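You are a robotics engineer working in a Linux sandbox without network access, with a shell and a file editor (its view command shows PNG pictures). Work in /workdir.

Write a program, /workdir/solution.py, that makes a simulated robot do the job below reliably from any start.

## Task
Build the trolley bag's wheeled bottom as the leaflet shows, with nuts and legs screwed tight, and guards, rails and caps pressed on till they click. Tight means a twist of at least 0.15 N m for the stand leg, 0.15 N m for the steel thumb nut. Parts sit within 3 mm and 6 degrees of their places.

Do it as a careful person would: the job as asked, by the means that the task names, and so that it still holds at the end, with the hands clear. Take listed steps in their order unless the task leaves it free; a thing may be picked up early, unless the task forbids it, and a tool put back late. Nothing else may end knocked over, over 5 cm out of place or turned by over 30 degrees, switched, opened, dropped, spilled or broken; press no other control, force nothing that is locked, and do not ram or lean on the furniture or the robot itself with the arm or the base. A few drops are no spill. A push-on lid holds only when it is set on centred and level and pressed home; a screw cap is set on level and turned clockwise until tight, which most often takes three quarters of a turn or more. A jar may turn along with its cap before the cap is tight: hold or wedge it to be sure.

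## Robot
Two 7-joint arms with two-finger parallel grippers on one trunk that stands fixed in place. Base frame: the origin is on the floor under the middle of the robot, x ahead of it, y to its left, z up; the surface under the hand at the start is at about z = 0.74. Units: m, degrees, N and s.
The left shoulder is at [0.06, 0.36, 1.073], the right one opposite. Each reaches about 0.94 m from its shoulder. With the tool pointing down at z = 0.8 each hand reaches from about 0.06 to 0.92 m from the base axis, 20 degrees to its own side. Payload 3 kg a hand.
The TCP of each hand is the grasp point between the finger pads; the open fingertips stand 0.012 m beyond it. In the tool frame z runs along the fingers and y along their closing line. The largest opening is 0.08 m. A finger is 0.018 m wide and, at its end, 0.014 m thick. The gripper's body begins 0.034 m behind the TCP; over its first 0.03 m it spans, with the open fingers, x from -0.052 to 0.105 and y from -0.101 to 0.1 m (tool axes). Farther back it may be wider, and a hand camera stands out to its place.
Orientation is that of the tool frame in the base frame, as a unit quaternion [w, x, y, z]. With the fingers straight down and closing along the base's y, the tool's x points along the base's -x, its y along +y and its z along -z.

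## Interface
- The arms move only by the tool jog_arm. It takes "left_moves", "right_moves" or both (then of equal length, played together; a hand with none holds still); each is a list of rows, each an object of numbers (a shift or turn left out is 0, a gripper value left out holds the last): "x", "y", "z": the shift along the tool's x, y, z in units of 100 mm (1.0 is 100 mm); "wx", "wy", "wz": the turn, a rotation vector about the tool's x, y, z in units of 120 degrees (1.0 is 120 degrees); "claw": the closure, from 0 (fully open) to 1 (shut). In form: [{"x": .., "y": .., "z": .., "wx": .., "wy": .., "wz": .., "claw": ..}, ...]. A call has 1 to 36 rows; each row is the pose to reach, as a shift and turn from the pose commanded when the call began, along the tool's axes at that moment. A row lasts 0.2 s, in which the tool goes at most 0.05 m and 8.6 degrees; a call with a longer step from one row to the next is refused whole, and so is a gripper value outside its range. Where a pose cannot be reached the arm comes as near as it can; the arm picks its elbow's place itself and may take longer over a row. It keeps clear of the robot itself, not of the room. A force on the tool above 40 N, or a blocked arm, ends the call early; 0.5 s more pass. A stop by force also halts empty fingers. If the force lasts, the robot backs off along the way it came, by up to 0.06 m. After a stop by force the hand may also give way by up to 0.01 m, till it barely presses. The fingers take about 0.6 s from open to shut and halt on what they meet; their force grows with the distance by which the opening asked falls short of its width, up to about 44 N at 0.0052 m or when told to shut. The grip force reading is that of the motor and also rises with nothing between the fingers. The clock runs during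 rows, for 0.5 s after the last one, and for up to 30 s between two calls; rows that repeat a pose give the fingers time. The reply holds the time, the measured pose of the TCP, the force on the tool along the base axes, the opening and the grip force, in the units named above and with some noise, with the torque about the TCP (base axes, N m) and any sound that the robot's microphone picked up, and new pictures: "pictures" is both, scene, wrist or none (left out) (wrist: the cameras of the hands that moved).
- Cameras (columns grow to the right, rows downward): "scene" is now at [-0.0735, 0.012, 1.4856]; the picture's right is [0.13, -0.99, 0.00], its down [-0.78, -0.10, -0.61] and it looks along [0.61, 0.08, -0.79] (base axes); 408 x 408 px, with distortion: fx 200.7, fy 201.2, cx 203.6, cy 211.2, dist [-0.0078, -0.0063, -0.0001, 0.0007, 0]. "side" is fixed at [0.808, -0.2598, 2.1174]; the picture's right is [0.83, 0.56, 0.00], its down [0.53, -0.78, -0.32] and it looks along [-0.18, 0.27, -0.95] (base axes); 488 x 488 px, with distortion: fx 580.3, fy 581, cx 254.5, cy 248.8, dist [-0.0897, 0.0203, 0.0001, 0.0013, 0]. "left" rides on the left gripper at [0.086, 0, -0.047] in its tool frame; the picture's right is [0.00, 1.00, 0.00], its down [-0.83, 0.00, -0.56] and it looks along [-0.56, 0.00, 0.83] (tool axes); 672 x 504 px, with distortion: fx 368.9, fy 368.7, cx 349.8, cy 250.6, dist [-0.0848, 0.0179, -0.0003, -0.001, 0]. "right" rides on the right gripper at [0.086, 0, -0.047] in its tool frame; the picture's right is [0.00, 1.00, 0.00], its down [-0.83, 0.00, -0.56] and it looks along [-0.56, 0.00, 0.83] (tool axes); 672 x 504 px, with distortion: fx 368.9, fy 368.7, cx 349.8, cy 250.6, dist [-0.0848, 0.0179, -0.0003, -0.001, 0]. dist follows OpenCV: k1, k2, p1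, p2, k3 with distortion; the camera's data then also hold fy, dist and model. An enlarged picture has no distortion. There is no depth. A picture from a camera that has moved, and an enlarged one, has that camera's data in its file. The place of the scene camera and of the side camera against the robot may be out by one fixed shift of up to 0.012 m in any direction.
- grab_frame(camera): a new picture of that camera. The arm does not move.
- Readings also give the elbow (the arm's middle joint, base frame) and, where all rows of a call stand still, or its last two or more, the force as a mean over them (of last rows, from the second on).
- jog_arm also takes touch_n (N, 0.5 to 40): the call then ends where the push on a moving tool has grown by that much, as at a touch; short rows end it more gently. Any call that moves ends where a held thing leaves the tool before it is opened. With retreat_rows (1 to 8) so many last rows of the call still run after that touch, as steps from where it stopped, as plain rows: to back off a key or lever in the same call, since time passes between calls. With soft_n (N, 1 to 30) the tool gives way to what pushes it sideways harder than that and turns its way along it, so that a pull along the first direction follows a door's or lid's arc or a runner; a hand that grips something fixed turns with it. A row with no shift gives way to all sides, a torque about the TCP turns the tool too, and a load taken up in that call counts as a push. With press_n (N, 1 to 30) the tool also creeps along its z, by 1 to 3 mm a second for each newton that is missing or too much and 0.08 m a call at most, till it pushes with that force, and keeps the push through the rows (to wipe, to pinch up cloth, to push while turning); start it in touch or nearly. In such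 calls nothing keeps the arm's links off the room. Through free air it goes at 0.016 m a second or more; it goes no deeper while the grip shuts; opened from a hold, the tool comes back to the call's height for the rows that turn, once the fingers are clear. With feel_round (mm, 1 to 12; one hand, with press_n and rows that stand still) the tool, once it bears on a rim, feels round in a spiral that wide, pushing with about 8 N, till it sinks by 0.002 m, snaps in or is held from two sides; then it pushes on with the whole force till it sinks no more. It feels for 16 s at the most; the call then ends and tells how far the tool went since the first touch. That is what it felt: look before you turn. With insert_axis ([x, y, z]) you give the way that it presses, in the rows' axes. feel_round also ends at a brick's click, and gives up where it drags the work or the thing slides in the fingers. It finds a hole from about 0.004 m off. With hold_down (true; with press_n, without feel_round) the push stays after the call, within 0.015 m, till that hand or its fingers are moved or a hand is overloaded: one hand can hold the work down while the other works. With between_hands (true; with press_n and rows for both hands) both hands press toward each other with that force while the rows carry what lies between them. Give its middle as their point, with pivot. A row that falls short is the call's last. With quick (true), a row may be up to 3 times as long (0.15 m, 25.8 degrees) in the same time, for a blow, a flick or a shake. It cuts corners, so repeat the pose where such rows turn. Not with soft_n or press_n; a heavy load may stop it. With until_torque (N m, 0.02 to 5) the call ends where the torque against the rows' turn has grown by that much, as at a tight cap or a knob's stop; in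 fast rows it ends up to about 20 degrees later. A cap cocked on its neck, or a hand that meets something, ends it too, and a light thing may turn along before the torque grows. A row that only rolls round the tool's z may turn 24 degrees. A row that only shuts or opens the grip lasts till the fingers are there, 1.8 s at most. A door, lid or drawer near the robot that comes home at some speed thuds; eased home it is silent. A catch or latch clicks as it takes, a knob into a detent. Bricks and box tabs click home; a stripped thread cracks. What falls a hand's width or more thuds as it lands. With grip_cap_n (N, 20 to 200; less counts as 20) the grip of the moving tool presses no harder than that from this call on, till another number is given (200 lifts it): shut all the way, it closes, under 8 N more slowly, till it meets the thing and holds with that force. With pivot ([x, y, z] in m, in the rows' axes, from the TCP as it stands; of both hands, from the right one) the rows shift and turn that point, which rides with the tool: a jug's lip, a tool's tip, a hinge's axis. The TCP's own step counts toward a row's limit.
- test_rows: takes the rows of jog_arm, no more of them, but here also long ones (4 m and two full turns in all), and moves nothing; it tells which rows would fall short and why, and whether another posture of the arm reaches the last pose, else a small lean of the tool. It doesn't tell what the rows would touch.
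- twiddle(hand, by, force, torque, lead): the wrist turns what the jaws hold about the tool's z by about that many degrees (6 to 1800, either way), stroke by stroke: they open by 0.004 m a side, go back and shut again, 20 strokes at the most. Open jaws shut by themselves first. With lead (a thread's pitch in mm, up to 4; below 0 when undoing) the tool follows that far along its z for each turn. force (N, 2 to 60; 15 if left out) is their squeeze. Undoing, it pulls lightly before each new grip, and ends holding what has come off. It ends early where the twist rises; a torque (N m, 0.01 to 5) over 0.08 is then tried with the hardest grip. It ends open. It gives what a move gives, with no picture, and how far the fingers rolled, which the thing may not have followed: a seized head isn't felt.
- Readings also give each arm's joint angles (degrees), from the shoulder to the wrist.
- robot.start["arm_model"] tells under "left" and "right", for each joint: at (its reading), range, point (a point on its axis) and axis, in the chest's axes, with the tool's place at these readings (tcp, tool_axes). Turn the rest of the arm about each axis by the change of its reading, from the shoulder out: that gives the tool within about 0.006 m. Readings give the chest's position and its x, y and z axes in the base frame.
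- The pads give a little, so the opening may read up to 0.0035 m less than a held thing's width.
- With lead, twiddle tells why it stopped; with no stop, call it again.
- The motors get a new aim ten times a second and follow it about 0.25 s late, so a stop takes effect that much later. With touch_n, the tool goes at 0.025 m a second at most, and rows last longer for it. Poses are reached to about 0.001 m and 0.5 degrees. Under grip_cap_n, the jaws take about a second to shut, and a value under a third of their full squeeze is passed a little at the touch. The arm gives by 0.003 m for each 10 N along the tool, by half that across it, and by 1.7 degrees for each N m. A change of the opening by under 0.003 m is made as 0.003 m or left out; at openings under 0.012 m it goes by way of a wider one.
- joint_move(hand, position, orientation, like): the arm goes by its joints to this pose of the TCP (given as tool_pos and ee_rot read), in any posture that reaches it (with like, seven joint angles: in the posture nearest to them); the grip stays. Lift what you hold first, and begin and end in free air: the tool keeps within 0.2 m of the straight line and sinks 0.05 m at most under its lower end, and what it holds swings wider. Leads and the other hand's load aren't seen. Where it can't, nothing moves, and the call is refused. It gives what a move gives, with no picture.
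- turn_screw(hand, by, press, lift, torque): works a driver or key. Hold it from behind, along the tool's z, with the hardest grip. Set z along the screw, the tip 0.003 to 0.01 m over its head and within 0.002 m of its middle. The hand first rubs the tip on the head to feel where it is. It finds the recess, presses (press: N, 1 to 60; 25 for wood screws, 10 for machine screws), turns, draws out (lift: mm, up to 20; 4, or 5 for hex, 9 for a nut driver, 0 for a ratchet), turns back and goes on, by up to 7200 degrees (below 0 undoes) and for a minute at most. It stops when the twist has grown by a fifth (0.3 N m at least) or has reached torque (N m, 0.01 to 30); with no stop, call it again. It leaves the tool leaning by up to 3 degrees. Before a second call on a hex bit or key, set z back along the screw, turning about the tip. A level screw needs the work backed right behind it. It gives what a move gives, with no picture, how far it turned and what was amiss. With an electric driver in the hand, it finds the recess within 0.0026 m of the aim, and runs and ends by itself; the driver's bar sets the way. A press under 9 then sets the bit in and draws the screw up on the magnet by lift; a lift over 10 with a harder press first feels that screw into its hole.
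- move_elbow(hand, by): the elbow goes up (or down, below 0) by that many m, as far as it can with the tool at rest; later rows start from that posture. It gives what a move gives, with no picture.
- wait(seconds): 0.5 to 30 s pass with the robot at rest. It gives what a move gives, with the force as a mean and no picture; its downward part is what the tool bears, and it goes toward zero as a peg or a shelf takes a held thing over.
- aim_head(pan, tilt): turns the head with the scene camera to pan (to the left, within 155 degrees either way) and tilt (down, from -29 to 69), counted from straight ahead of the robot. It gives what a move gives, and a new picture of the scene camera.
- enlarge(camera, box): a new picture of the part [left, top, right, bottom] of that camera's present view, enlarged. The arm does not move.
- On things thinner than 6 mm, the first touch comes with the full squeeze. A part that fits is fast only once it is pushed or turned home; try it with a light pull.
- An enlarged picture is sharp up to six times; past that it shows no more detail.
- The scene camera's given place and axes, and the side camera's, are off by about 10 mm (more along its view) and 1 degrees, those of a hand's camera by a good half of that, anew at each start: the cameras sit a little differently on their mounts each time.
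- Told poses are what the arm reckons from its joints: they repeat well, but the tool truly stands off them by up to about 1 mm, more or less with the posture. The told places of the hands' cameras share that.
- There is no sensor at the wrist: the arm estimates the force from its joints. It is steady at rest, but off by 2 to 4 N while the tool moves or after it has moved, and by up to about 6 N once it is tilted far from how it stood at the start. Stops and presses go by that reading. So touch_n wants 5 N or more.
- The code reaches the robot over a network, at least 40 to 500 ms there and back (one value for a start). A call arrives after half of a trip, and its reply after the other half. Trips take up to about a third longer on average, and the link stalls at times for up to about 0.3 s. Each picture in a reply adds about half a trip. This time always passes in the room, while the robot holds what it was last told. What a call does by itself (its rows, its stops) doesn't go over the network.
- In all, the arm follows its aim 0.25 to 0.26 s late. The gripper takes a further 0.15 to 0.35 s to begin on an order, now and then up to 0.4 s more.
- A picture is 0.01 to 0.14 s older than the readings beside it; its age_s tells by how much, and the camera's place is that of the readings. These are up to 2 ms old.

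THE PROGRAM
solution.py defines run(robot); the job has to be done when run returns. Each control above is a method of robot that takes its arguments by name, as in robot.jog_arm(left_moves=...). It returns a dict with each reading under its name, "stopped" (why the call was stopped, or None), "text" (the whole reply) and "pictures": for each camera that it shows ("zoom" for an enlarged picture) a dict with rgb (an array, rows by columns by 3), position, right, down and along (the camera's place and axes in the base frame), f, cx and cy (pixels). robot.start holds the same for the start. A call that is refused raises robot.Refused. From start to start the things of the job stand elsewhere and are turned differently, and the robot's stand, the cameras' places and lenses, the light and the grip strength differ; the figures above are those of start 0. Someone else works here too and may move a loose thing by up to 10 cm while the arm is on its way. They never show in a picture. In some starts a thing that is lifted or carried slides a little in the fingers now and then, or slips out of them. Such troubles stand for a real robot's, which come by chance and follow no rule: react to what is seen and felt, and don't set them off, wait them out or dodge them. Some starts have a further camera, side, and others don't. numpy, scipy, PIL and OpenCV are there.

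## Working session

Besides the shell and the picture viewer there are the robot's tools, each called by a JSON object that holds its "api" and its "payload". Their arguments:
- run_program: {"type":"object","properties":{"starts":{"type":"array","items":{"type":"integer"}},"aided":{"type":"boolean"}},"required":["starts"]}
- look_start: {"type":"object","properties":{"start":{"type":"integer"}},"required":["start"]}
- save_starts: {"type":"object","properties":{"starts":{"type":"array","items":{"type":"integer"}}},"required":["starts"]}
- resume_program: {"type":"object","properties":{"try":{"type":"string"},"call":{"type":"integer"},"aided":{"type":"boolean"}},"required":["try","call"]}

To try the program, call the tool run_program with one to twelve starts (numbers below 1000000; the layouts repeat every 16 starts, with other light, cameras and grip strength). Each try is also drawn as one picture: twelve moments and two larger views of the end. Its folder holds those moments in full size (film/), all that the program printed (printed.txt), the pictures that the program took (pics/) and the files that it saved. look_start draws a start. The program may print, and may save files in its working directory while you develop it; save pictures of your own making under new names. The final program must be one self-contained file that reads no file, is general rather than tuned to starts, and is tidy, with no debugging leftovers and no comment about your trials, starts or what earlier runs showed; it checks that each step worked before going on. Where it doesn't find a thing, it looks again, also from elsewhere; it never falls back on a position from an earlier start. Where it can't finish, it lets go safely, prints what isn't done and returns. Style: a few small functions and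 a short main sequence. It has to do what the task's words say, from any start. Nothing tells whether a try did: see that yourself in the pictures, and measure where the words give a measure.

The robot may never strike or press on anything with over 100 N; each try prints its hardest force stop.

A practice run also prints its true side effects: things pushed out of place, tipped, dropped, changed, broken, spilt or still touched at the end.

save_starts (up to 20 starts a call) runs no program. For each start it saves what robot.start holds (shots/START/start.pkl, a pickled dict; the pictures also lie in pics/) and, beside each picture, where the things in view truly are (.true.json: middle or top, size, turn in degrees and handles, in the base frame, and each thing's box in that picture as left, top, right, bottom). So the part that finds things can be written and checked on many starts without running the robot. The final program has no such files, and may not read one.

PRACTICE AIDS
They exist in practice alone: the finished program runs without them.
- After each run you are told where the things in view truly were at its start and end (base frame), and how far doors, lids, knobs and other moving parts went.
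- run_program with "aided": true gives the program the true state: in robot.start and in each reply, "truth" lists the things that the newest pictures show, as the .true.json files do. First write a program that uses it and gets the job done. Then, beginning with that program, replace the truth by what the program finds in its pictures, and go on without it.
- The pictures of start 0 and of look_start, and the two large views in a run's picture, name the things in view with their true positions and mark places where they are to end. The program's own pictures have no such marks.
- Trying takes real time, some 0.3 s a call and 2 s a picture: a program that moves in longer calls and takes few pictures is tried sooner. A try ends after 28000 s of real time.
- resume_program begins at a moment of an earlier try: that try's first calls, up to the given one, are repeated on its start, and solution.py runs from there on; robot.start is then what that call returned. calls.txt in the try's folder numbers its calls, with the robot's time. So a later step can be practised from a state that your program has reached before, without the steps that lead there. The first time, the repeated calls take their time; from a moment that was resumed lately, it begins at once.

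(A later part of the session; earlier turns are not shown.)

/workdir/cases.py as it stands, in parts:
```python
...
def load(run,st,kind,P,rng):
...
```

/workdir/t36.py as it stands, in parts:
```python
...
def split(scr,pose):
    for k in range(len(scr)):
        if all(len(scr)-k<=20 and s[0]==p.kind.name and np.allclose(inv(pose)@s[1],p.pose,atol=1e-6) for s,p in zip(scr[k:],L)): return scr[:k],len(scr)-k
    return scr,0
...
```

View /workdir/v/a.png

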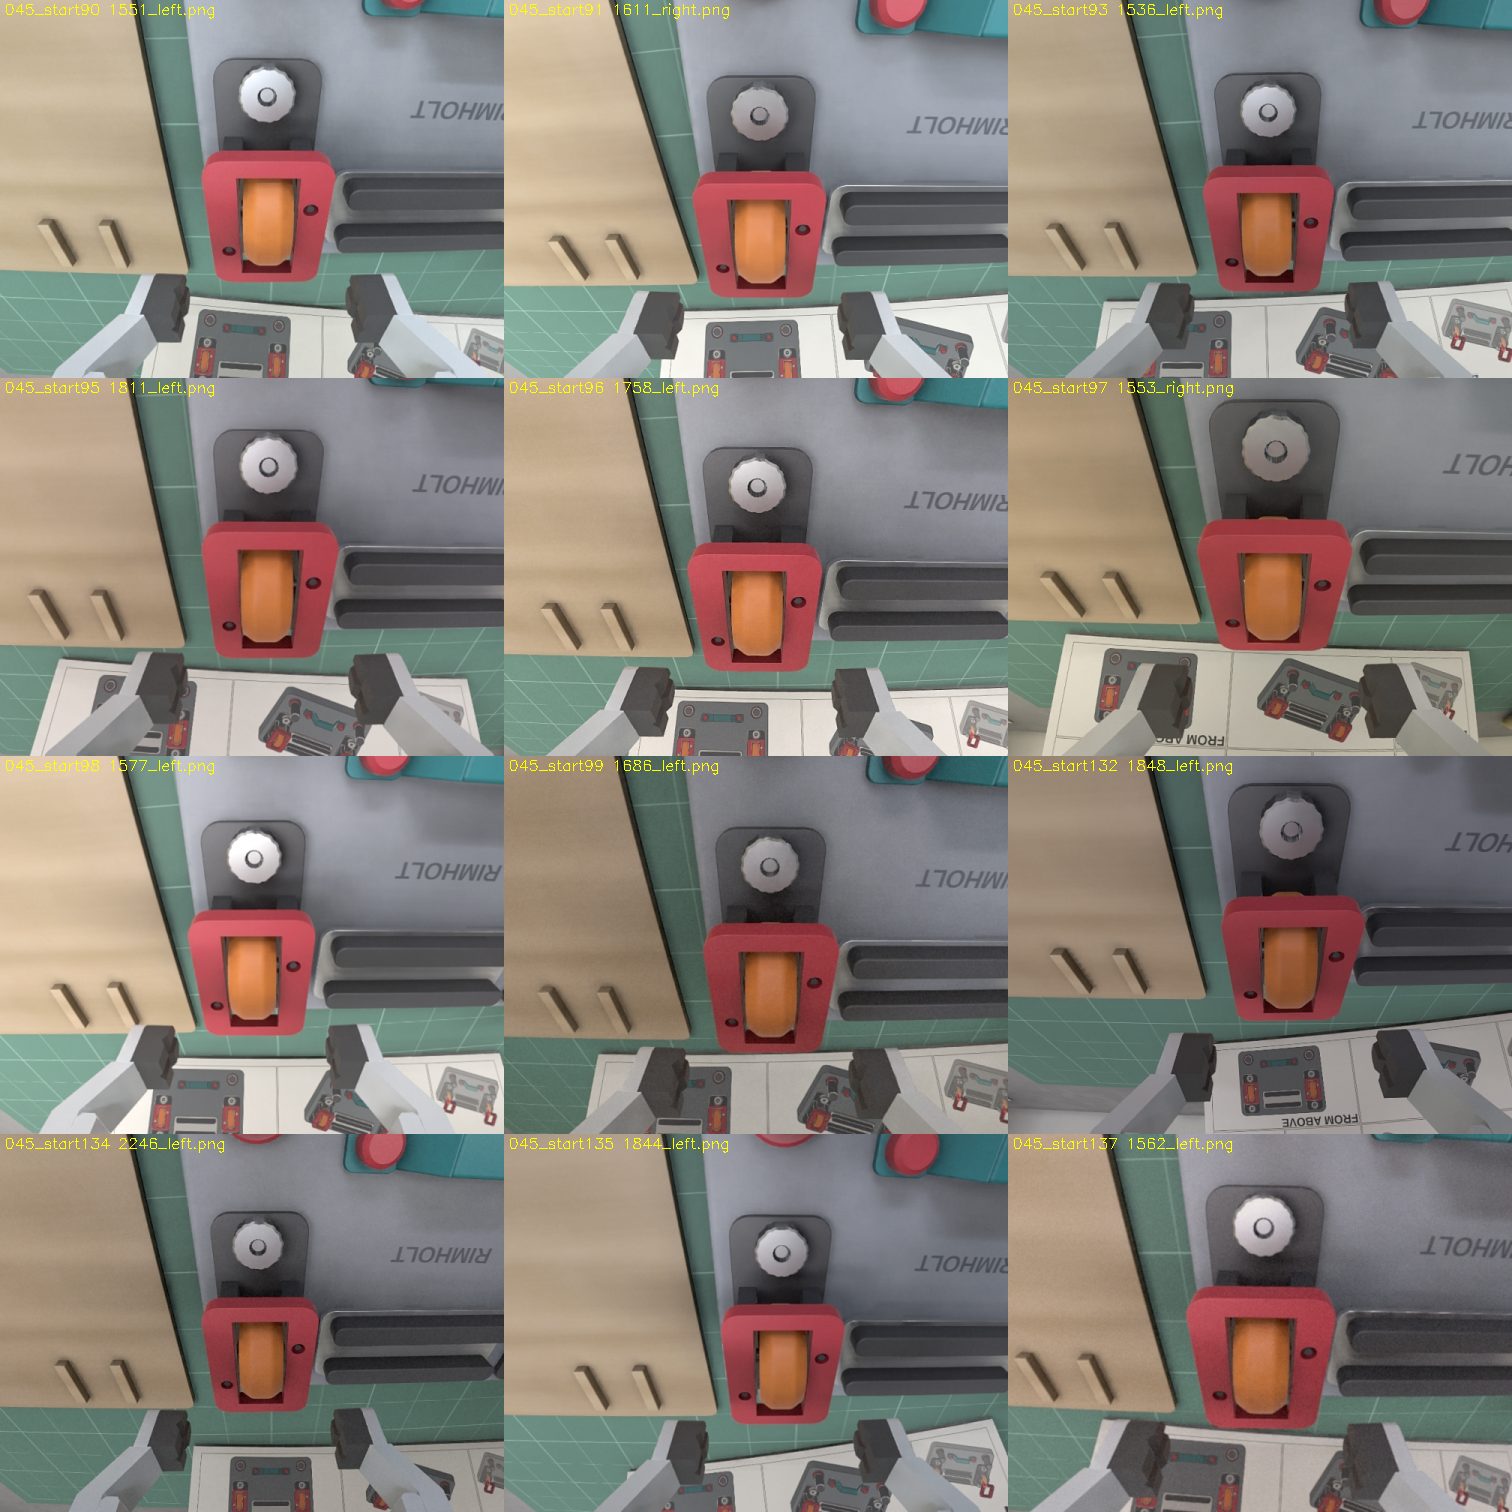

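```bash
cd /workdir && cat runs/045_start134/pics/996_right.json; echo; sed -n 1,181p src/b_parts.py
```

```text
{"position": [0.564, 0.0458, 0.8738], "right": [0.5167, 0.8562, 0.0073], "down": [0.7064, -0.431, 0.5615], "along": [0.4837, -0.285, -0.8275], "f": 368.9, "cx": 349.8, "cy": 250.6, "fy": 368.7, "dist": [-0.0848, 0.0179, -0.0003, -0.001, 0], "model": "radial", "age_s": 0.037}

# ---------------------------------------------------------------- the kit (mm)

SIGNS = list(product((1, -1), repeat=2))
LEG_STUDS = [(-76, 108), (-76, -108)]
CRADLE_STUDS = [(x, y) for y in (108, -108) for x in (87, -13)]
HANDLE_PINS = [(-58, 54), (-58, -54)]
RAIL_PINS = [(x, y) for x in (80, 44) for y in (45, -45)]
BASE_HEIGHT, BOARD_HEIGHT = 27.7 * MM, 8 * MM

STUDS = [(x, y, 17.9) for x, y in LEG_STUDS] + [(x, y, 13.9) for x, y in CRADLE_STUDS]
BASE = Shape([np.vstack([slab(214.5 - 2 * d, 289.5 - 2 * d, 17.8 - d, -24.5, -z, x=1.8)
                         for d, z in ((0, 3.9), (0.52, 1.95), (1.95, 0.52), (3.9, 0))])]
             + [pin(x, y, 3.9, 0, 13) for x, y in HANDLE_PINS] + [pin(x, y, 2.9, 0, 11.5) for x, y in RAIL_PINS],
             [(x, y, z, 3, 1) for x, y, z in STUDS], [pin(x, y, 4, 0, z - 0.1) for x, y, z in STUDS], step=4)

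HORN = [(4.6, 29.1), (19.8, 29.1), (17.5, 40.4), (7.1, 40.4), (4.6, 36.4)]
CRADLE = Shape([slab(128, 52, 10, 0, 5)] + paired(
    prism([(-26, 4), (26, 4), (19.8, 29.1), (-19.8, 29.1)], 12.5, 22.5), prism(HORN, 12.5, 22.5),
    prism(HORN, -22.5, -12.5), pin(-12.5, 18, 2.7, 40.4, 48.5)), [(x, 0, 5, 4.7, 1) for x in (50, -50)])
NUT = Shape([lathe((11.8, 0), (12.4, 1), (12.4, 11.1), (11.8, 12.1))], [(0, 0, 12.1, 4.15, 1), (0, 0, 0, 4.15, -1)])
PLATE = Shape([slab(134, 58, 8, 0, 4)], [(45 * a, 18 * b, 4, 3.7, 1) for a, b in SIGNS])
RAIL = Shape([np.vstack([slab(123.5 - 2 * d, 14.8 - 2 * d, 5.7 - d, z, 13.7 - z)
                         for d, z in ((0, 1.1), (0.3, 0.3), (1.1, 0))])],
             [(x, 0, 0, 3, -1) for x in (45, -45)])
HANDLE = Shape([box(-28, 28, -9.7, 9.7, 19.6, 27.2)] + paired(
    slab(26, 24, 5, 0, 4.3, x=54), prism([(28, 27.2), (25, 19.6), (42.4, 4.3), (35.4, 0.5)], -9.7, 9.7)),
    [(x, 0, 4.3, 4.7, 1) for x in (54, -54)])
CAP = Shape([lathe((9.4, 0), (9.4, 9.9), (7.1, 12.5))], [(0, 0, 0, 4, -1)])
COLLAR = Shape([lathe((18, 0), (18, 7.3), (16.5, 8.8))], [(0, 0, 8.8, 4.6, 1), (0, 0, 0, 4.6, -1)])
LEG = Shape([lathe((13.6, 0), (13.6, 44.5)), lathe((12.4, 44.5), (12.4, 49), (12, 50.5), (10.9, 51.6), (9.4, 52))],
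            [(0, 0, 0, 4.3, -1)])
WHEEL = Shape([lathe(*[(r, k * z) for k in (1, -1) for r, z in ((27, 4.7), (25.9, 6.8), (23.2, 10.4))]),
               lathe((3.3, -22), (3.3, 22), n=16)], [(0, 0, 10.4 * k, 18, k) for k in (1, -1)])
GUARD = Shape(paired(slab(72, 52, 8, 0, 8.5).clip((-36, 12.5, 0)), box(28.3, 36, -12.5, 12.5, 0, 8.5)),
              [(-12.5 * k, 18 * k, z, 3, up) for k in (1, -1) for z, up in ((8.5, 1), (0, -1))])


@dataclass
class Hold:
    """A way to grip a part, across its width unless turned."""
    width: float
    height: float  # of the contact
    over: float  # how far the fingertips reach past the contact
    lean: int = 40  # how far the hand may lean, about the fingers' closing line
    yaw: int = 0
    aside: float = 0  # how far off the part's middle it grips
    cost: float = 0
    rough: bool = False  # whether it only serves to lay the part down elsewhere
    side: int = 0  # how far round the part's length the hand stands from its top


@dataclass(eq=False)
class Kind:
    """A kind of part and how it is handled."""
    name: str
    shape: Shape
    colour: str
    rests: tuple  # the rolls about its x axis in which it can lie; it is mounted in the first
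    holds: list
    lead: float  # how far above its seat it meets what guides it
    play: float = 2.5  # how far above its seat it may come to bear, once guided
    round: bool = False
    finish: str = ""
    drop: float = 0  # how far above its place it may be let go


def along(hold, fair, far):
    """A hold at a part's middle, and the same farther out."""
    return [hold, replace(hold, aside=fair, cost=hold.cost + 8),
            replace(hold, aside=far, cost=hold.cost + 12, rough=True)]


def fallen(width, height, over, aside, side):
    """A hold by which a part that has fallen over is moved, or passed from hand to hand."""
    return Hold(width, height, over, lean=20, aside=aside, cost=8, rough=True, side=side)


def lengthwise(length):
    """A hold by both ends, for a round part that lies on its side."""
    return Hold(length, length / 2, 4, lean=0, yaw=90, cost=8, rough=True, side=90)


KINDS = {k.name: k for k in (
    Kind("cradle", CRADLE, "grey", rests=(0, 90, 180), lead=14, holds=[
        Hold(45, 25, 9), Hold(46.5, 25, 8, lean=120, yaw=90, aside=17.5, cost=8, rough=True),
        fallen(52, 2.5, 1.6, 48, 0), fallen(5, 2.5, -8, 50, 90), fallen(52, 2.5, 5, 48, 180)]),
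    Kind("nut", NUT, "grey", rests=(0, 90), lead=9, play=11, round=True, finish="screw", holds=[
        Hold(24.6, 6, 3, lean=180), Hold(24.6, 6, 3, lean=0, aside=4, cost=8, rough=True), lengthwise(12.1)]),
    Kind("kick plate", PLATE, "grey", rests=(0,), lead=11.5, play=8.5, drop=6, holds=along(Hold(58, 2, 5), 28, 50)),
    Kind("rail", RAIL, "grey", rests=(0, 90, 180), lead=7.5, play=3, finish="click", holds=[
        *along(Hold(14.7, 6.9, 5), 36, 52),
        *(fallen(width, 6.9, 5, x, side) for width, side in ((13.9, 90), (14.7, 180)) for x in (0, 25, 48))]),
    Kind("handle", HANDLE, "teal", rests=(0, 90), lead=13, holds=[
        Hold(19.4, 23.5, 9), fallen(19.4, 23.5, 9, 17, 0), fallen(4.3, 2.1, 4, 57, 90)]),
    Kind("cap", CAP, "red", rests=(0, 90, 180), lead=8.7, play=3, round=True, finish="click", holds=[
        Hold(18.8, 6, 4.5, lean=180), Hold(18.8, 6, 4.5, lean=0, aside=4, cost=8), lengthwise(12.5)]),
    Kind("collar", COLLAR, "red", rests=(0, 90, 180), lead=18, round=True, holds=[Hold(35.4, 4.4, 3.4, lean=180)]),
    Kind("leg", LEG, "grey", rests=(0, 90, 180), lead=9, play=7.3, round=True, finish="screw", holds=[
        Hold(26.6, 36, 9, lean=180), lengthwise(52)]),
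    Kind("wheel", WHEEL, "orange", rests=(90, 30), lead=17, play=4.5, round=True, drop=2, holds=[
        Hold(20.8, 21, 6), Hold(54, 0, 6, lean=130, yaw=90, cost=3)]),
    Kind("guard", GUARD, "red", rests=(0, 90, 180), lead=18, play=3, finish="click", holds=[
        Hold(52, 4.3, 3.3, lean=180), Hold(72, 4.3, 3.3, lean=180, yaw=90, cost=3),
        Hold(52, 4.3, 3.3, lean=180, aside=22, cost=12, rough=True),
        Hold(72, 4.3, 3.3, lean=180, yaw=90, aside=17, cost=14, rough=True)]))}
DESK = Shape([box(0, 2000, -1000, 1000, 0, TABLE / MM)], step=999)
SHELL = Kind("base", BASE, "grey", rests=(0,), lead=0, holds=[])


@dataclass(eq=False)
class Part:
    kind: Kind
    pose: np.ndarray
    trust: float = 1.0
    fast: bool = False  # whether it has clicked home or been screwed tight

    @property
    def shape(self):
        return self.kind.shape

    @property
    def middle(self):
        return apply(self.pose, self.shape.middle)


def tilt(kind, T):
    """How far a part is from standing as it does when mounted."""
    return angle((T @ turn("x", -kind.rests[0]))[:3, 2], (0, 0, 1))


def upturned(T):
    """A nut's pose, turned over."""
    return T @ about(NUT.middle, turn("x", 180))


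def facing(kind, T, like):
    """A nut looks the same from both sides, so its pose is taken to be the one that faces most like another."""
    return upturned(T) if kind.shape is NUT and T[:3, 2] @ like[:3, 2] < 0 else T


def leaflet():
    """The parts in the order of the leaflet, each with its pose in the base's axes."""
    def at(name, spots, z, yaw=0):
        kind = KINDS[name]
        return [Part(kind, shift(x * MM, y * MM, z * MM) @ turn("z", yaw) @ turn("x", kind.rests[0])) for x, y in spots]

    cradles = [(37, 108), (37, -108)]
    return (at("cradle", cradles, 0) + at("nut", CRADLE_STUDS, 5) + at("kick plate", [(62, 0)], 0, 90)
            + at("rail", [(80, 0), (44, 0)], 4, 90) + at("handle", [(-58, 0)], 0, 90) + at("cap", HANDLE_PINS, 4.3)
            + at("collar", LEG_STUDS, 0) + at("leg", LEG_STUDS, 9.2) + at("wheel", cradles, 34.6)
            + at("guard", cradles, 41.6))


# ---------------------------------------------------------------- the hand (mm, tool axes)

def fingers(opening, spare=0):
    """The shape of the two fingers at an opening given in m."""
    y, w = opening / MM / 2, 9.5 + spare
    tip = box(-w, w, y - spare, y + 14 + spare, -9, 12 + spare)
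    shank = np.vstack([box(-w, w, y + 8, y + 14 + spare, -9, 8), box(-w - 2, w + 2, y + 10, y + 27 + spare, -36, -29)])
    return Shape(paired(tip, shank), step=99)


@lru_cache(maxsize=None)
def hand_points(width):
    """Points on the hand's underside and edges, with its fingers opened to pass a thing of this width in mm."""
    y = min(width / 2 + 3.5, 40)
    finger = [cage(-9, 9, y, y + 14, -9, 12, 2.5), cage(-10, 10, y + 8, y + 19, -19, -9, 5),
              cage(-11, 11, y + 10, y + 26, -34, -19, 6)]
    palm = cage(-23, 23, -103, 103, -110, -33.5, 8)
    palm[:, 0] *= np.interp(palm[:, 2], (-110, -33.5), (1.35, 1))
    body = [palm, cage(-54, -22, -19, 19, -84, -41, 9), cage(78, 108, -24, 24, -85, -49, 9),
            cage(-48, 48, -48, 48, -160, -110, 25), cage(-60, 60, -60, 60, -280, -160, 40)]
    return (np.vstack(paired(*finger) + body) * MM).astype(np.float32)


PADS = Shape([box(-9.35, 8.15, 40.3 * k, 49.85 * k, -4.7, 10.65) for k in (1, -1)], step=1)
DOWN = turn("y", 180)
CAMERA = shift(0.086, 0, -0.047) @ turn("y", -34.22) @ turn("z", 90)
```

```bash
cd /workdir && cat src/d_motion.py src/e_plan.py src/z_dev.py; cat rs2.py
```

```text
# ---------------------------------------------------------------- moving

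PLAIN_POSTURE = [-34, -25, 0, 150, 0, 55, -14]


class Trouble(Exception):
    """A step has failed; it may be tried again after a new look."""


def tool_pose(position, yaw, pitch=0, roll=0):
    return shift(*position) @ turn("z", yaw) @ turn("y", pitch) @ turn("x", roll) @ DOWN


class Arm:
    """One arm with its hand camera. Poses are in the bench's axes, which calibration ties to the arm's own."""

    def __init__(self, robot, side):
        self.robot, self.side = robot, side
        self.sign = 1 if side == "left" else -1
        self.reading = robot.start
        self.frame, self.sag, self.mount_error = np.eye(4), np.eye(4), np.eye(4)
        self.white, self.other, self.clicked = None, None, False
        self.snags = []  # the poses that the hand has failed to get down to
        self.rest = tool_pose((0.36, 0.56 * self.sign, 1.0), 20 * self.sign)

    def read(self, name):
        return self.reading[f"{self.side}_{name}"]

    @property
    def pose(self):
        T = shift(*self.read("tool_pos"))
        T[:3, :3] = Rotation.from_quat(np.roll(self.read("ee_rot"), -1)).as_matrix()
        return self.sag @ self.frame @ T

    @property
    def shoulder(self):
        return self.frame[:3, 3] + (0.06, 0.36 * self.sign, 1.073)

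    @property
    def opening(self):
        return self.read("grip_width")

    def holds(self, width):
        """Whether the shut fingers stand as on a thing of this width in mm."""
        return abs(self.opening / MM - width + 0.8) < 2.2

    def at(self, T):
        miss = untwist(inv(self.pose) @ T)
        return norm(miss[:3]) < 0.02 and norm(miss[3:]) < 0.1

    def bearing(self, point):
        return np.degrees(np.arctan2(point[..., 1] - self.shoulder[1], point[..., 0] - self.shoulder[0]))

    def angles(self, T):
        """Yaw, pitch and roll of tool poses, the yaw counted within the wrist's range."""
        yaw, pitch, roll = np.degrees([np.arctan2(-T[..., 1, 0], -T[..., 0, 0]), np.arcsin(T[..., 2, 0]),
                                       np.arctan2(T[..., 2, 1], -T[..., 2, 2])])
        middle = self.bearing(T[..., :3, 3]) - 45 * self.sign
        return np.array([middle + (yaw - middle + 180) % 360 - 180, pitch, roll])

    def wrist(self, T, upward=1):
        """The middle of the wrist at tool poses; it stands out from the tool's axis toward the shoulder."""
        axis = T[..., :3, 2]
        top = T[..., :3, 3] - 0.207 * axis
        way = (self.shoulder - top) * (1, 1, upward)
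        return top + 0.088 * unit(way - np.sum(way * axis, -1, keepdims=True) * axis)

    def bend(self, T):
        """The angle of the wrist's middle joint at tool poses, with the elbow up."""
        reach = self.wrist(T, upward=0) - self.shoulder
        d = norm(reach, axis=-1)
        forearm = np.arcsin(-reach[..., 2] / d) + np.arccos(((d * d + 0.0476) / (0.7856 * d)).clip(-1, 1))
        outward = np.arctan2(np.sum(T[..., :2, 2] * unit(reach[..., :2]), -1), -T[..., 2, 2])
        return 78 - np.degrees(forearm + outward)

    def strain(self, T):
        """How awkward tool poses are: 0 is easy, and over 1 is out of reach."""
        stretch = norm(self.wrist(T) - self.shoulder, axis=-1)
        spin = abs(self.angles(T)[0] - self.bearing(T[..., :3, 3]) + 45 * self.sign)
        spin = spin + (angle(T[..., :3, 2], (0, 0, -1)) - 10).clip(0, 40)
        from_other_arm = norm(T[..., :2, 3] - 0.207 * T[..., :2, 2] - (0.25, -0.49 * self.sign), axis=-1)
        from_other_shoulder = norm(T[..., :2, 3] - self.other.shoulder[:2], axis=-1)
        return np.max([(stretch - 0.66) / 0.055, (0.3 - stretch) / 0.1, (spin - 110) / 45, (-10 - self.bend(T)) / 16,
                       (0.3 - from_other_arm) / 0.1, (0.43 - from_other_shoulder) / 0.05], 0).clip(0)

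    def rows(self, poses):
        rows = []
        for T in poses:
            v = untwist(inv(self.pose) @ T)
            rows.append(dict(zip(("x", "y", "z", "wx", "wy", "wz"), [*v[:3] * 10, *np.degrees(v[3:]) / 120])))
        return rows

    def call(self, control, **arguments):
        try:
            self.reading = {**self.reading, **control(**arguments)}
        except self.robot.Refused as refusal:
            raise Trouble(f"the {self.side} arm refuses a move ({refusal})") from refusal
        self.clicked |= any(sound in self.reading["text"].partition("heard")[2] for sound in ("snap", "click"))

    def jog(self, rows, **options):
        """Plays rows and returns why they were stopped, or None."""
        self.call(self.robot.jog_arm, **{f"{self.side}_moves": rows}, **options)
        note(self, rows, options)  #DEV
        return self.reading["stopped"]

    def line(self, start, end, step=0.045):
        """Poses from start to end, near enough to one another to serve as rows."""
        a, b = np.r_[start[:3, 3], self.angles(start)], np.r_[end[:3, 3], self.angles(end)]
        n = int(max(norm(b[:3] - a[:3]) / step, np.abs(b[3:] - a[3:]).sum() / 8)) + 1
        return [tool_pose(p[:3], *p[3:]) for p in np.linspace(a, b, n + 1)[1:]]

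    def path(self, corners, step=0.045):
        return [T for a, b in zip((self.pose, *corners), corners) for T in self.line(a, b, step)]

    def go(self, *corners, step=0.045, **options):
        """Moves along straight lines through the corners; returns why it was stopped, or None."""
        path = self.path(corners, step)
        for _ in range(8):
            stopped = self.jog(self.rows(path[:21]), **options)
            if stopped or len(path) <= 21:
                return stopped
            path = self.path(path[21:22], step) + path[22:]
        return "it does not get there"

    def settle(self, T):
        """Takes up what a move has left undone; the arm moves in whole mm along the base's axes."""
        for _ in range(3):
            miss = (T[:3, 3] - self.pose[:3, 3]) / MM
            step = np.where(abs(miss) > 0.6, np.rint(miss), 0) * MM
            aim = (T if norm(untwist(inv(self.pose) @ T)[3:]) > 0.01 else self.pose).copy()
            aim[:3, 3] = self.pose[:3, 3] + step
            if np.allclose(aim, self.pose) or self.go(aim):
                break
        return norm(self.pose[:3, 3] - T[:3, 3]) < 2 * MM

    def route(self, T):
        """The corners of the easier way to T: straight there, or with the hand upright while it turns."""
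        middle = (self.pose[:3, 3] + T[:3, 3]) / 2
        ways = [T], [tool_pose(middle, self.angles(S)[0]) for S in (self.pose, T)] + [T]
        return min(ways, key=lambda way: max(1, self.strain(np.array(self.path(way))).max()))

    def travel(self, T, height):
        """Goes up to the height, across, and down to T, once the other arm is out of the way."""
        self.other.park()
        if self.go(*(shift(z=max(0, height - S[2, 3])) @ S for S in (self.pose, *self.route(T))), T):
            raise Trouble(f"the {self.side} arm was stopped on its way")

    def grip(self, opening):
        self.jog([{"claw": float(np.clip(1 - opening / 0.08, 0, 1))}])

    def look(self, screens=()):
        """A new picture. The camera's told place is steadier than the tool's, so the tool's is tied to it."""
        self.call(self.robot.grab_frame, camera=self.side)
        view = View(self.reading["pictures"][self.side])
        view.told = self.frame @ view.told
        view.pose = view.told @ self.mount_error
        view.tool = view.told @ inv(CAMERA)
        self.sag = shift(*view.tool[:3, 3] - self.pose[:3, 3]) @ self.sag
        view.screens = [(fingers(self.opening, 4 if self.white is None else 0.5), view.tool), *screens]
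        keep(self, view)  #DEV
        return view

    def vantage(self, target, distance, pitch=25, swing=0):
        """An easy tool pose from which the camera sees the target, as nearly in the way asked as can be."""
        poses = []
        for lean, more in product((pitch, pitch - 12, pitch - 25, pitch - 40, 45), (0, 30, -30)):
            T = tool_pose((0, 0, 0), self.bearing(target) + swing + more, lean)
            poses.append(shift(*target - apply(T @ CAMERA, (0, -0.12 * distance, distance))) @ T)
        return min(poses, key=lambda T: max(self.strain(T), 0.7))

    def twisted(self):
        """Whether the upper arm or the forearm has wound up on the way."""
        return max(map(abs, self.read("joint angles")[2:5:2])) > 45

    def parked(self):
        return self.at(self.rest)

    def park(self):
        """Takes the hand out of the way, and there lets a twisted arm go back to its plain posture."""
        with suppress(Trouble):
            if not self.parked():
                self.go(shift(z=max(0, 0.93 - self.pose[2, 3])) @ self.pose, self.rest)
            if self.twisted() or not self.parked():
                orientation = np.roll(Rotation.from_matrix(self.rest[:3, :3]).as_quat(), 1)
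                self.call(self.robot.joint_move, hand=self.side, position=self.rest[:3, 3].tolist(),
                          orientation=orientation.tolist(), like=PLAIN_POSTURE)
                note(self, [], {"joint_move": 1})  #DEV


# ---------------------------------------------------------------- planning

STOP_COST, RELAY_COST, SNAG_COST = 10, 20, 30
SHUT = -7  # the width for which the hand's points stand with no gap between the fingers
EDGE_SPOTS = [(x, k * (145 - d)) for k in (1, -1) for d in (15, 19) for x in (-42, -50)]
EDGE_SPOTS += [(d - 105, y) for d in (15, 19) for y in (-70, 0, 70)]
SPOTS = EDGE_SPOTS + [(x, y) for x in (-6, 60) for y in (0, 50, -50)] + [(-148, y) for y in (0, 50, -50, 100, -100)]
SPOTS += [(-100, y) for y in (225, -225, 310, -310)]


@dataclass(eq=False)
class Grasp:
    tool: np.ndarray  # the tool's pose in the part's axes
    width: float
    cost: float
    rough: bool


@dataclass(eq=False)
class Move:
    """An arm takes a part and puts it at a goal, given in the base's axes; that is its seat if the move is final."""
    arm: Arm
    grasp: Grasp
    spin: np.ndarray  # the turn of the part onto itself that brings it under the grasp
    goal: np.ndarray
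    final: bool
    stroke: float = 0  # how far the hand can turn the part on its seat
    relay: Grasp = None  # the grasp with which the other hand takes the part over on the way


def variants(kind, hold):
    """The grasps of one hold. A leaning finger grips with its lower corner, and at the upper end of the part."""
    upright, middle, z = turn("x", -kind.rests[0]), kind.shape.middle[2] / MM, hold.height
    leans = range(-min(hold.lean, 170), hold.lean + 1, 10)
    rolls = (0, 3, -3) if hold.lean < 90 and not kind.round else (0,)
    for lean, roll, x, side in product(leans, rolls, {hold.aside, -hold.aside}, {hold.side, -hold.side % 360}):
        height = middle + (z - middle) * np.clip(2 * np.cos(np.radians(lean)), -1, 1)
        corner = 5 * np.sin(np.radians(2 * lean)) * (height < 10)
        contact = upright @ turn("z", hold.yaw) @ shift(x * MM, 0, height * MM)
        tool = contact @ turn("x", side) @ turn("y", lean) @ turn("x", roll) @ DOWN
        depths = [(k * hold.over, 3 - 3 * k) for k in (1, 0.6, 0.2)]
        if 3.3 < z < 7 and lean % 180 == 0:
            depths.append((3.3 - z, 7))
        for depth, cost in depths:
            reach = shift(corner * MM, 0, (depth + hold.width / 2 * abs(np.radians(roll)) - 12) * MM)
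            yield Grasp(tool @ reach, hold.width, hold.cost + cost + abs(roll), hold.rough)


@lru_cache(maxsize=None)
def grasps(kind):
    return [grasp for hold in kind.holds for grasp in variants(kind, hold)]


@lru_cache(maxsize=None)
def relays(kind):
    """The cost of passing a part from each grasp to each other; the hands stand crosswise, one beside the other."""
    x, axes = np.array([g.tool[0, 3] for g in grasps(kind)]), np.array([g.tool[:3, 2] for g in grasps(kind)])
    square = abs(axes[:, 0]) < 0.01
    crosswise = np.outer(square, square) & (abs(axes @ axes.T) < 0.01) & (abs(x[:, None] - x) > 0.07)
    return np.where(crosswise, RELAY_COST + np.array([g.cost for g in grasps(kind)]), np.inf)


def spins(kind, standing=False):
    """The turns that leave a part looking the same; if asked, only those that also leave its top on top."""
    flips, top = (0, 180) if kind.shape is WHEEL else (0,), turn("x", kind.rests[0])[2, :3]
    turns = [turn("z", a) @ turn("y", flip) for a in range(0, 360, 15 if kind.round else 180) for flip in flips]
    return np.array([T for T in turns if not standing or top @ T[:3, :3] @ top > 0.99])


class Planner:
    """Chooses arms and grasps for one part among the other things on the bench; later attempts choose more freely."""

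    def __init__(self, arms, bench, part, attempt=0):
        self.arms, self.bench, self.kind = arms, bench, part.kind
        self.grasps, self.spins = grasps(part.kind), spins(part.kind, standing=True)
        self.grasp_costs = np.array([g.cost for g in self.grasps])
        self.whim = lambda shape, rng=np.random.default_rng(attempt): min(attempt, 4) * rng.random(shape)
        heights = bench.heights(without=part).astype(np.float32)
        self.margins = [(cv2.erode(heights, disc(CELL)) - 1.5 * MM, 25)]
        self.margins += [(cv2.dilate(heights, disc(m * CELL)), cost) for m, cost in ((0, 5), (1, 1.5), (3, 0))]
        self.wrist_floor = cv2.dilate(heights, np.ones((61, 61))) + 0.07

    def crowding(self, tools, width):
        """What it costs that the hand comes near things at these poses; infinite where it touches them."""
        costs, i = np.full(len(tools), np.inf), np.arange(len(tools))
        tools = tools.astype(np.float32)
        points = hand_points(width) @ tools[:, :3, :3].transpose(0, 2, 1) + tools[:, None, :3, 3]
        for heights, cost in self.margins:
            i = i[(points[i, :, 2] - heights[cells(points[i])]).min(1) > 0.6 * MM]
            costs[i] = cost
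        for snag in (T for arm in self.arms for T in arm.snags):
            near = inv(snag) @ tools
            costs += SNAG_COST * ((norm(near[:, :3, 3], axis=1) < 0.012) & (abs(near[:, 1, 1] * near[:, 2, 2]) > 0.975))
        return costs

    def effort(self, arm, tools):
        """What it costs an arm to stand at these poses and to rise from them; infinite where it cannot."""
        strain, wrist = np.maximum(arm.strain(tools), arm.strain(shift(z=0.08) @ tools)), arm.wrist(tools, upward=0)
        cost = 3 * strain ** 2 + abs(arm.angles(tools)[0] - arm.bearing(tools[:, :3, 3])) / 120
        return np.where((strain <= 1) & (wrist[:, 2] > self.wrist_floor[cells(wrist)]), cost, np.inf)

    def costs(self, poses, lean_cost=lambda lean: lean / 15, steepest=64):
        """The cost of holding the part at each pose with each arm and each grasp."""
        costs = np.full((len(poses), len(self.arms), len(self.grasps)), np.inf)
        for g, grasp in enumerate(self.grasps):
            tools = poses @ grasp.tool
            lean = angle(tools[:, :3, 2], (0, 0, -1))
            i = np.flatnonzero((lean < steepest) & (abs(tools[:, 2, 1]) < 0.62))
            costs[i, :, g] = np.transpose([self.effort(arm, tools[i]) + lean_cost(lean[i]) for arm in self.arms])
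            i = i[costs[i, :, g].min(1) < np.inf]
            costs[i, :, g] += self.crowding(tools[i], grasp.width)[:, None]
        return costs + self.whim(costs.shape)

    def mountings(self, seat):
        """The costs at the seat by (stroke, spin, arm, grasp), and those strokes."""
        poses = shift(z=self.kind.drop * MM) @ seat @ self.spins
        if self.kind.finish != "screw":
            return self.costs(poses, lambda lean: lean / 6, 41)[None], [0]
        costs, steps = self.costs(poses, lambda lean: lean ** 2 / 14, 21), np.arange(3, 11)
        return np.array([np.max([np.roll(costs, k, 0) for k in range(n + 1)], 0) + 12 / n for n in steps]), 15 * steps

    def stands(self, pose):
        """The ways to lay the part anew on a free and flat spot, each as the list of poses that look the same."""
        shape, ground, found = self.kind.shape, self.bench.ground(), []
        firm = grown(self.bench.on_mat(), -12 * MM)
        lowest, highest = cv2.erode(ground * firm, disc(3 * CELL)), self.margins[-1][0]
        for spot, roll in product(SPOTS, self.kind.rests + (180,) * (shape is NUT)):
            x, y, _ = apply(self.bench.base, np.array([*spot, 0]) * MM)
            z = ground[cells((x, y))]
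            for yaw in range(0, 360 if roll % 180 else 1 if self.kind.round else 180, 15):
                poses = resting(shape, roll, heading(self.bench.base) + yaw, x, y, z) @ self.spins
                under = cells(apply(poses[0], shape.points))
                same = norm(apply(poses[0] - pose, shape.middle)) < 0.01 and angle(poses[0, :3, 2], pose[:3, 2]) < 10
                if highest[under].max() - lowest[under].min() < MM and not same:
                    found.append(poses[abs(poses[:, 2, 1]) < 0.01] if len(poses) > 2 else poses)
        return found

    def next_move(self, pose, seat):
        """The first move on the cheapest way from a pose to the seat, or None."""
        picks, (mountings, strokes) = self.costs(pose @ spins(self.kind)), self.mountings(seat)
        start, finish = picks.min(0) + self.grasp_costs, mountings.min((0, 1)) + 2 * self.grasp_costs
        onward = finish = np.where([g.rough for g in self.grasps], np.inf, finish)
        stands = self.stands(pose) if (start + finish).min() > start.min() + finish.min() + STOP_COST else []
        if stands:
            poses, ends, drop = np.concatenate(stands), np.cumsum([len(s) for s in stands])[:-1], self.kind.drop
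            places = {z: np.split(self.costs(shift(z=z * MM) @ poses), ends) for z in {drop, 0}}
            setting, taking = (np.array([p.min(0) for p in places[z]]) for z in (drop, 0))
            for _ in range(4):
                stops = setting + STOP_COST + (taking + self.grasp_costs + onward).min((1, 2), keepdims=True)
                passings = relays(self.kind) + stops.min(0)[::-1, None]
                onward = np.min([finish, stops.min(0), passings.min(2)], 0)
        a, g = np.unravel_index((start + onward).argmin(), start.shape)
        log("cost", round((start + onward)[a, g], 1), "direct", round((start + finish).min(), 1), "start", round(start.min(), 1), "finish", round(finish.min(), 1), len(stands))  #DEV
        if start[a, g] + onward[a, g] == np.inf:
            return None
        pick = self.arms[a], self.grasps[g], spins(self.kind)[picks[:, a, g].argmin()]
        if onward[a, g] < finish[a, g]:
            passed = onward[a, g] < stops[:, a, g].min()
            a, g = (1 - a, passings[a, g].argmin()) if passed else (a, g)
            n = stops[:, a, g].argmin()
            goal = inv(self.bench.base) @ stands[n][places[drop][n][:, a, g].argmin()]
            return Move(*pick, goal, False, relay=self.grasps[g] if passed else None)
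        k, s = np.unravel_index(mountings[..., a, g].argmin(), mountings.shape[:2])
        return Move(*pick, inv(self.bench.base) @ seat @ self.spins[s], True, strokes[k])

    def drags(self, part):
        """The ways in which shut fingertips on its top can drag a part to where it may be gripped.

        Each is given as (cost, arm, the tool's first pose, the shift).
        """
        points, middle = apply(part.pose, part.shape.points), part.middle
        heights, ground, mat = self.margins[0][0], self.bench.ground(), self.bench.on_mat()
        top = *middle[:2], max(middle[2], self.bench.heights()[cells(middle)])
        hands = np.array([tool_pose(top, *a) for a in product(range(0, 360, 15), (0, 20, -20))]) @ shift(z=-0.012)
        for way in np.vstack([ring(length, 0, n=16) for length in (0.02, 0.045, 0.07)]):
            steps = np.linspace(0, way, 13)
            passed = np.vstack(points + steps[:, None])
            free = (passed[:, 2] - heights[cells(passed)]).min() > -3 * MM and mat[cells(passed)].all()
            if free and np.ptp(ground[cells(middle + steps)]) < 0.01:
                pick = (self.costs(shift(*way) @ part.pose @ spins(self.kind)) + self.grasp_costs).min()
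                costs = np.max([self.crowding(shift(*step) @ hands, SHUT) for step in steps[::4]], 0)
                costs += 6 * abs(hands[:, 2, 0]) + 3 * self.whim(())
                costs += min(pick + 30 * norm(way), 99 - 50 * norm(way) + 100 * way[0])
                for arm in self.arms:
                    total = costs + self.effort(arm, hands) + self.effort(arm, shift(*way) @ hands)
                    yield total.min(), arm, hands[total.argmin()], way

def overlay(v,items,sc=2,crop=None,gain=1.3):
    im=cv2.resize((255*(v.rgb[...,::-1]/255.)**(1/gain)).astype(np.uint8),None,fx=sc,fy=sc,interpolation=cv2.INTER_CUBIC)
    allp=[np.zeros((0,2))]
    for sh,T,*txt in items:
        uv=(v.outline(sh,T)[1]+0.5)*sc-0.5; allp.append(uv)
        for p in uv: cv2.circle(im,(int(p[0]*16),int(p[1]*16)),10,(0,255,255),-1,cv2.LINE_AA,4)
        if txt and len(uv): cv2.putText(im,txt[0],tuple(int(a) for a in uv.min(0)),0,0.45,(255,255,255),1)
    a=np.vstack(allp)
    if crop is not None and len(a):
        lo=np.maximum(a.min(0)-crop,0).astype(int); hi=(a.max(0)+crop).astype(int)
        im=im[lo[1]:hi[1],lo[0]:hi[0]]
    return im

import pickle as _pk
np.set_printoptions(suppress=True,linewidth=200,legacy='1.25')
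LOG=[]; SHOTS=[0]; TAG=['']; HOME={}
def log(*a):
    with open('log.txt','a') as f: print(*a,file=f)
def note(arm,rows,options):
    r=arm.reading
    extra=[l[:260] for l in r['text'].split('\n') if l and not l.startswith(('left_','right_','left j','right j','chest','head','time'))]
    log('   .',r['time_s'],arm.side[0],len(rows),options or '',(arm.pose[:3,3]*1e3).round(1),arm.angles(arm.pose).round(1),arm.read('contact_force'),arm.read('wrist_torque')[2],arm.opening,'J',*np.rint(arm.read('joint angles')).astype(int),'E',round(arm.read('elbow')[2],2),*extra)
def keep(arm,view):
    SHOTS[0]+=1; p=dict(arm.reading['pictures'][arm.side]); p.update(side=arm.side,frame=arm.frame,mount_error=arm.mount_error,tool=arm.pose,opening=arm.opening,white=arm.white,tag=TAG[0])
    view.n=SHOTS[0]; _pk.dump(p,open(f'p{SHOTS[0]:03d}.pkl','wb')); log('   picture',SHOTS[0],TAG[0])
def reload(path):
    p=_pk.load(open(path,'rb')); v=View(p); v.told=p['frame']@v.told; v.pose=v.told@p['mount_error']; v.tool=p['tool']; v.opening=p['opening']; v.p=p
    return v

def dump(name,arms,bench,**more):
    d=dict(arms={a.side:(a.frame,a.sag,a.mount_error,a.white,0) for a in arms},base=bench.base,mat=np.packbits(bench.mat),board=np.packbits(bench.board),
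      loose=[(p.kind.name,p.pose,p.trust) for p in bench.loose],mounted=[(p.kind.name,p.pose,p.trust) for p in bench.mounted],time=max(a.reading['time_s'] for a in arms),**more)
    _pk.dump(d,open(f'state_{name}.pkl','wb')); log('STATE',name,d['time'])
def restore(d,robot):
    arms=[Arm(robot,s) for s in ('right','left')]; arms[0].other,arms[1].other=arms[::-1]
    for a in arms: a.frame,a.sag,a.mount_error,a.white,_=d['arms'][a.side]
    b=Bench(d['base']); b.mat,b.board=(np.unpackbits(d[k])[:b.mat.size].reshape(b.mat.shape)>0 for k in('mat','board'))
    b.home=d.get('home',b.base); b.loose,b.mounted=([Part(KINDS[n],T,t) for n,T,t in d[k]] for k in('loose','mounted'))
    return arms,b
NAMES={id(k.shape):n for n,k in {**KINDS,'base':SHELL}.items()}
def record(what,kind,pose,views):
    with open('obs.pkl','ab') as f: _pk.dump((what,kind.name,pose,[(v.n,[(NAMES[id(s)],T) for s,T in v.screens if id(s) in NAMES]) for v in views]),f)
def observations(run):
    out=[]
    with open(f'/workdir/runs/{run}/obs.pkl','rb') as f:
        while f.peek(1): out.append(_pk.load(f))
    return out
def revive(run,n,screens=()):
    v=reload(f'/workdir/runs/{run}/p{n:03d}.pkl'); v.n=n; v.screens=[(fingers(v.opening,.5),v.told@inv(CAMERA))]+[({**KINDS,'base':SHELL}[k].shape,T) for k,T in screens]; return v
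# rs2.py run:state ... -> one solution that picks its state by robot.start time; prints call numbers (at first 'no way')
import sys,pickle,os,re
T={}
for a in sys.argv[1:]:
    run,st,*pat=a.split(':'); pat=pat[0] if pat else 'no way'; L=open(f'runs/{run}/log.txt').read().split(f'STATE {st} ')[1].split('\n'); t=0
    for l in L:
        if l.startswith('   . '): t=float(l.split()[1])
        if pat in l: break
    calls=[l.split() for l in open(f'runs/{run}/calls.txt')]
    n=max(int(c[0]) for c in calls if float(c[1])<=t+0.051); T[t]=(run,int(st)); print(run,n)
open('e0.py','w').write(f'''
def run(robot):
    T={T}; run,st=T[min(T,key=lambda t:abs(t-robot.start['time_s']))]
    d=_pk.load(open(f'/workdir/runs/{{run}}/state_{{st}}.pkl','rb')); arms,bench=restore(d,robot)
    class Todo(list):
        def __bool__(self): return len(self)>19-st
    todo=Todo(leaflet()[st:]); arms[0].park(); arms[1].park(); find_base_again(arms[0],bench); build(arms,bench,todo)
    for arm in arms: arm.park()
''')
os.system('python3 build.py e0.py')
```

```bash
cd /workdir && cat > t82.py <<'E'
# latest picture of each try that shows both caps, cropped
import glob,cv2,numpy as np,json,sys
H={90:(.47,.02,-90),91:(.533,-.074,-93),93:(.584,-.025,-92),95:(.58,.024,-91),96:(.529,.119,-92),97:(.576,-.082,-90),98:(.477,.022,-94),99:(.575,.028,-91),132:(.573,-.082,-89),134:(.669,.121,-91),135:(.577,.114,-93),137:(.424,.08,-90)}
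ims=[]
for s,(x,y,a) in H.items():
    d=f'runs/045_start{s}'
    js=sorted(glob.glob(d+'/pics/*.json'),key=lambda p:-int(p.split('/')[-1].split('_')[0]))
    u=np.array([np.cos(np.radians(a)),np.sin(np.radians(a)),0])
    P=np.array([np.array([x,y,.78])+k*.07*u for k in(1,-1)])
    for j in js:
        c=json.load(open(j)); q=(P-c['position'])@np.array([c['right'],c['down'],c['along']]).T
        uv=q[:,:2]/q[:,2:]*c['f']+(c['cx'],c['cy'])
        if (q[:,2]>0).all() and (uv>15).all() and (uv[:,0]<660).all() and (uv[:,1]<380).all(): break
    im=cv2.imread(j[:-4]+'png'); im=(255*(im/255.)**(1/1.4)).astype(np.uint8)
    im=cv2.resize(im,None,fx=.75,fy=.75,interpolation=cv2.INTER_AREA)
    cv2.putText(im,f'{s} '+j.split('/')[-1]+' of '+js[0].split('/')[-1],(4,14),0,.5,(0,255,255)); ims.append(im)
cv2.imwrite('v/a.png',np.vstack([np.hstack(ims[k:k+3]) for k in range(0,len(ims),3)]))
E
python3 t82.py
```

```text
(no output)
```

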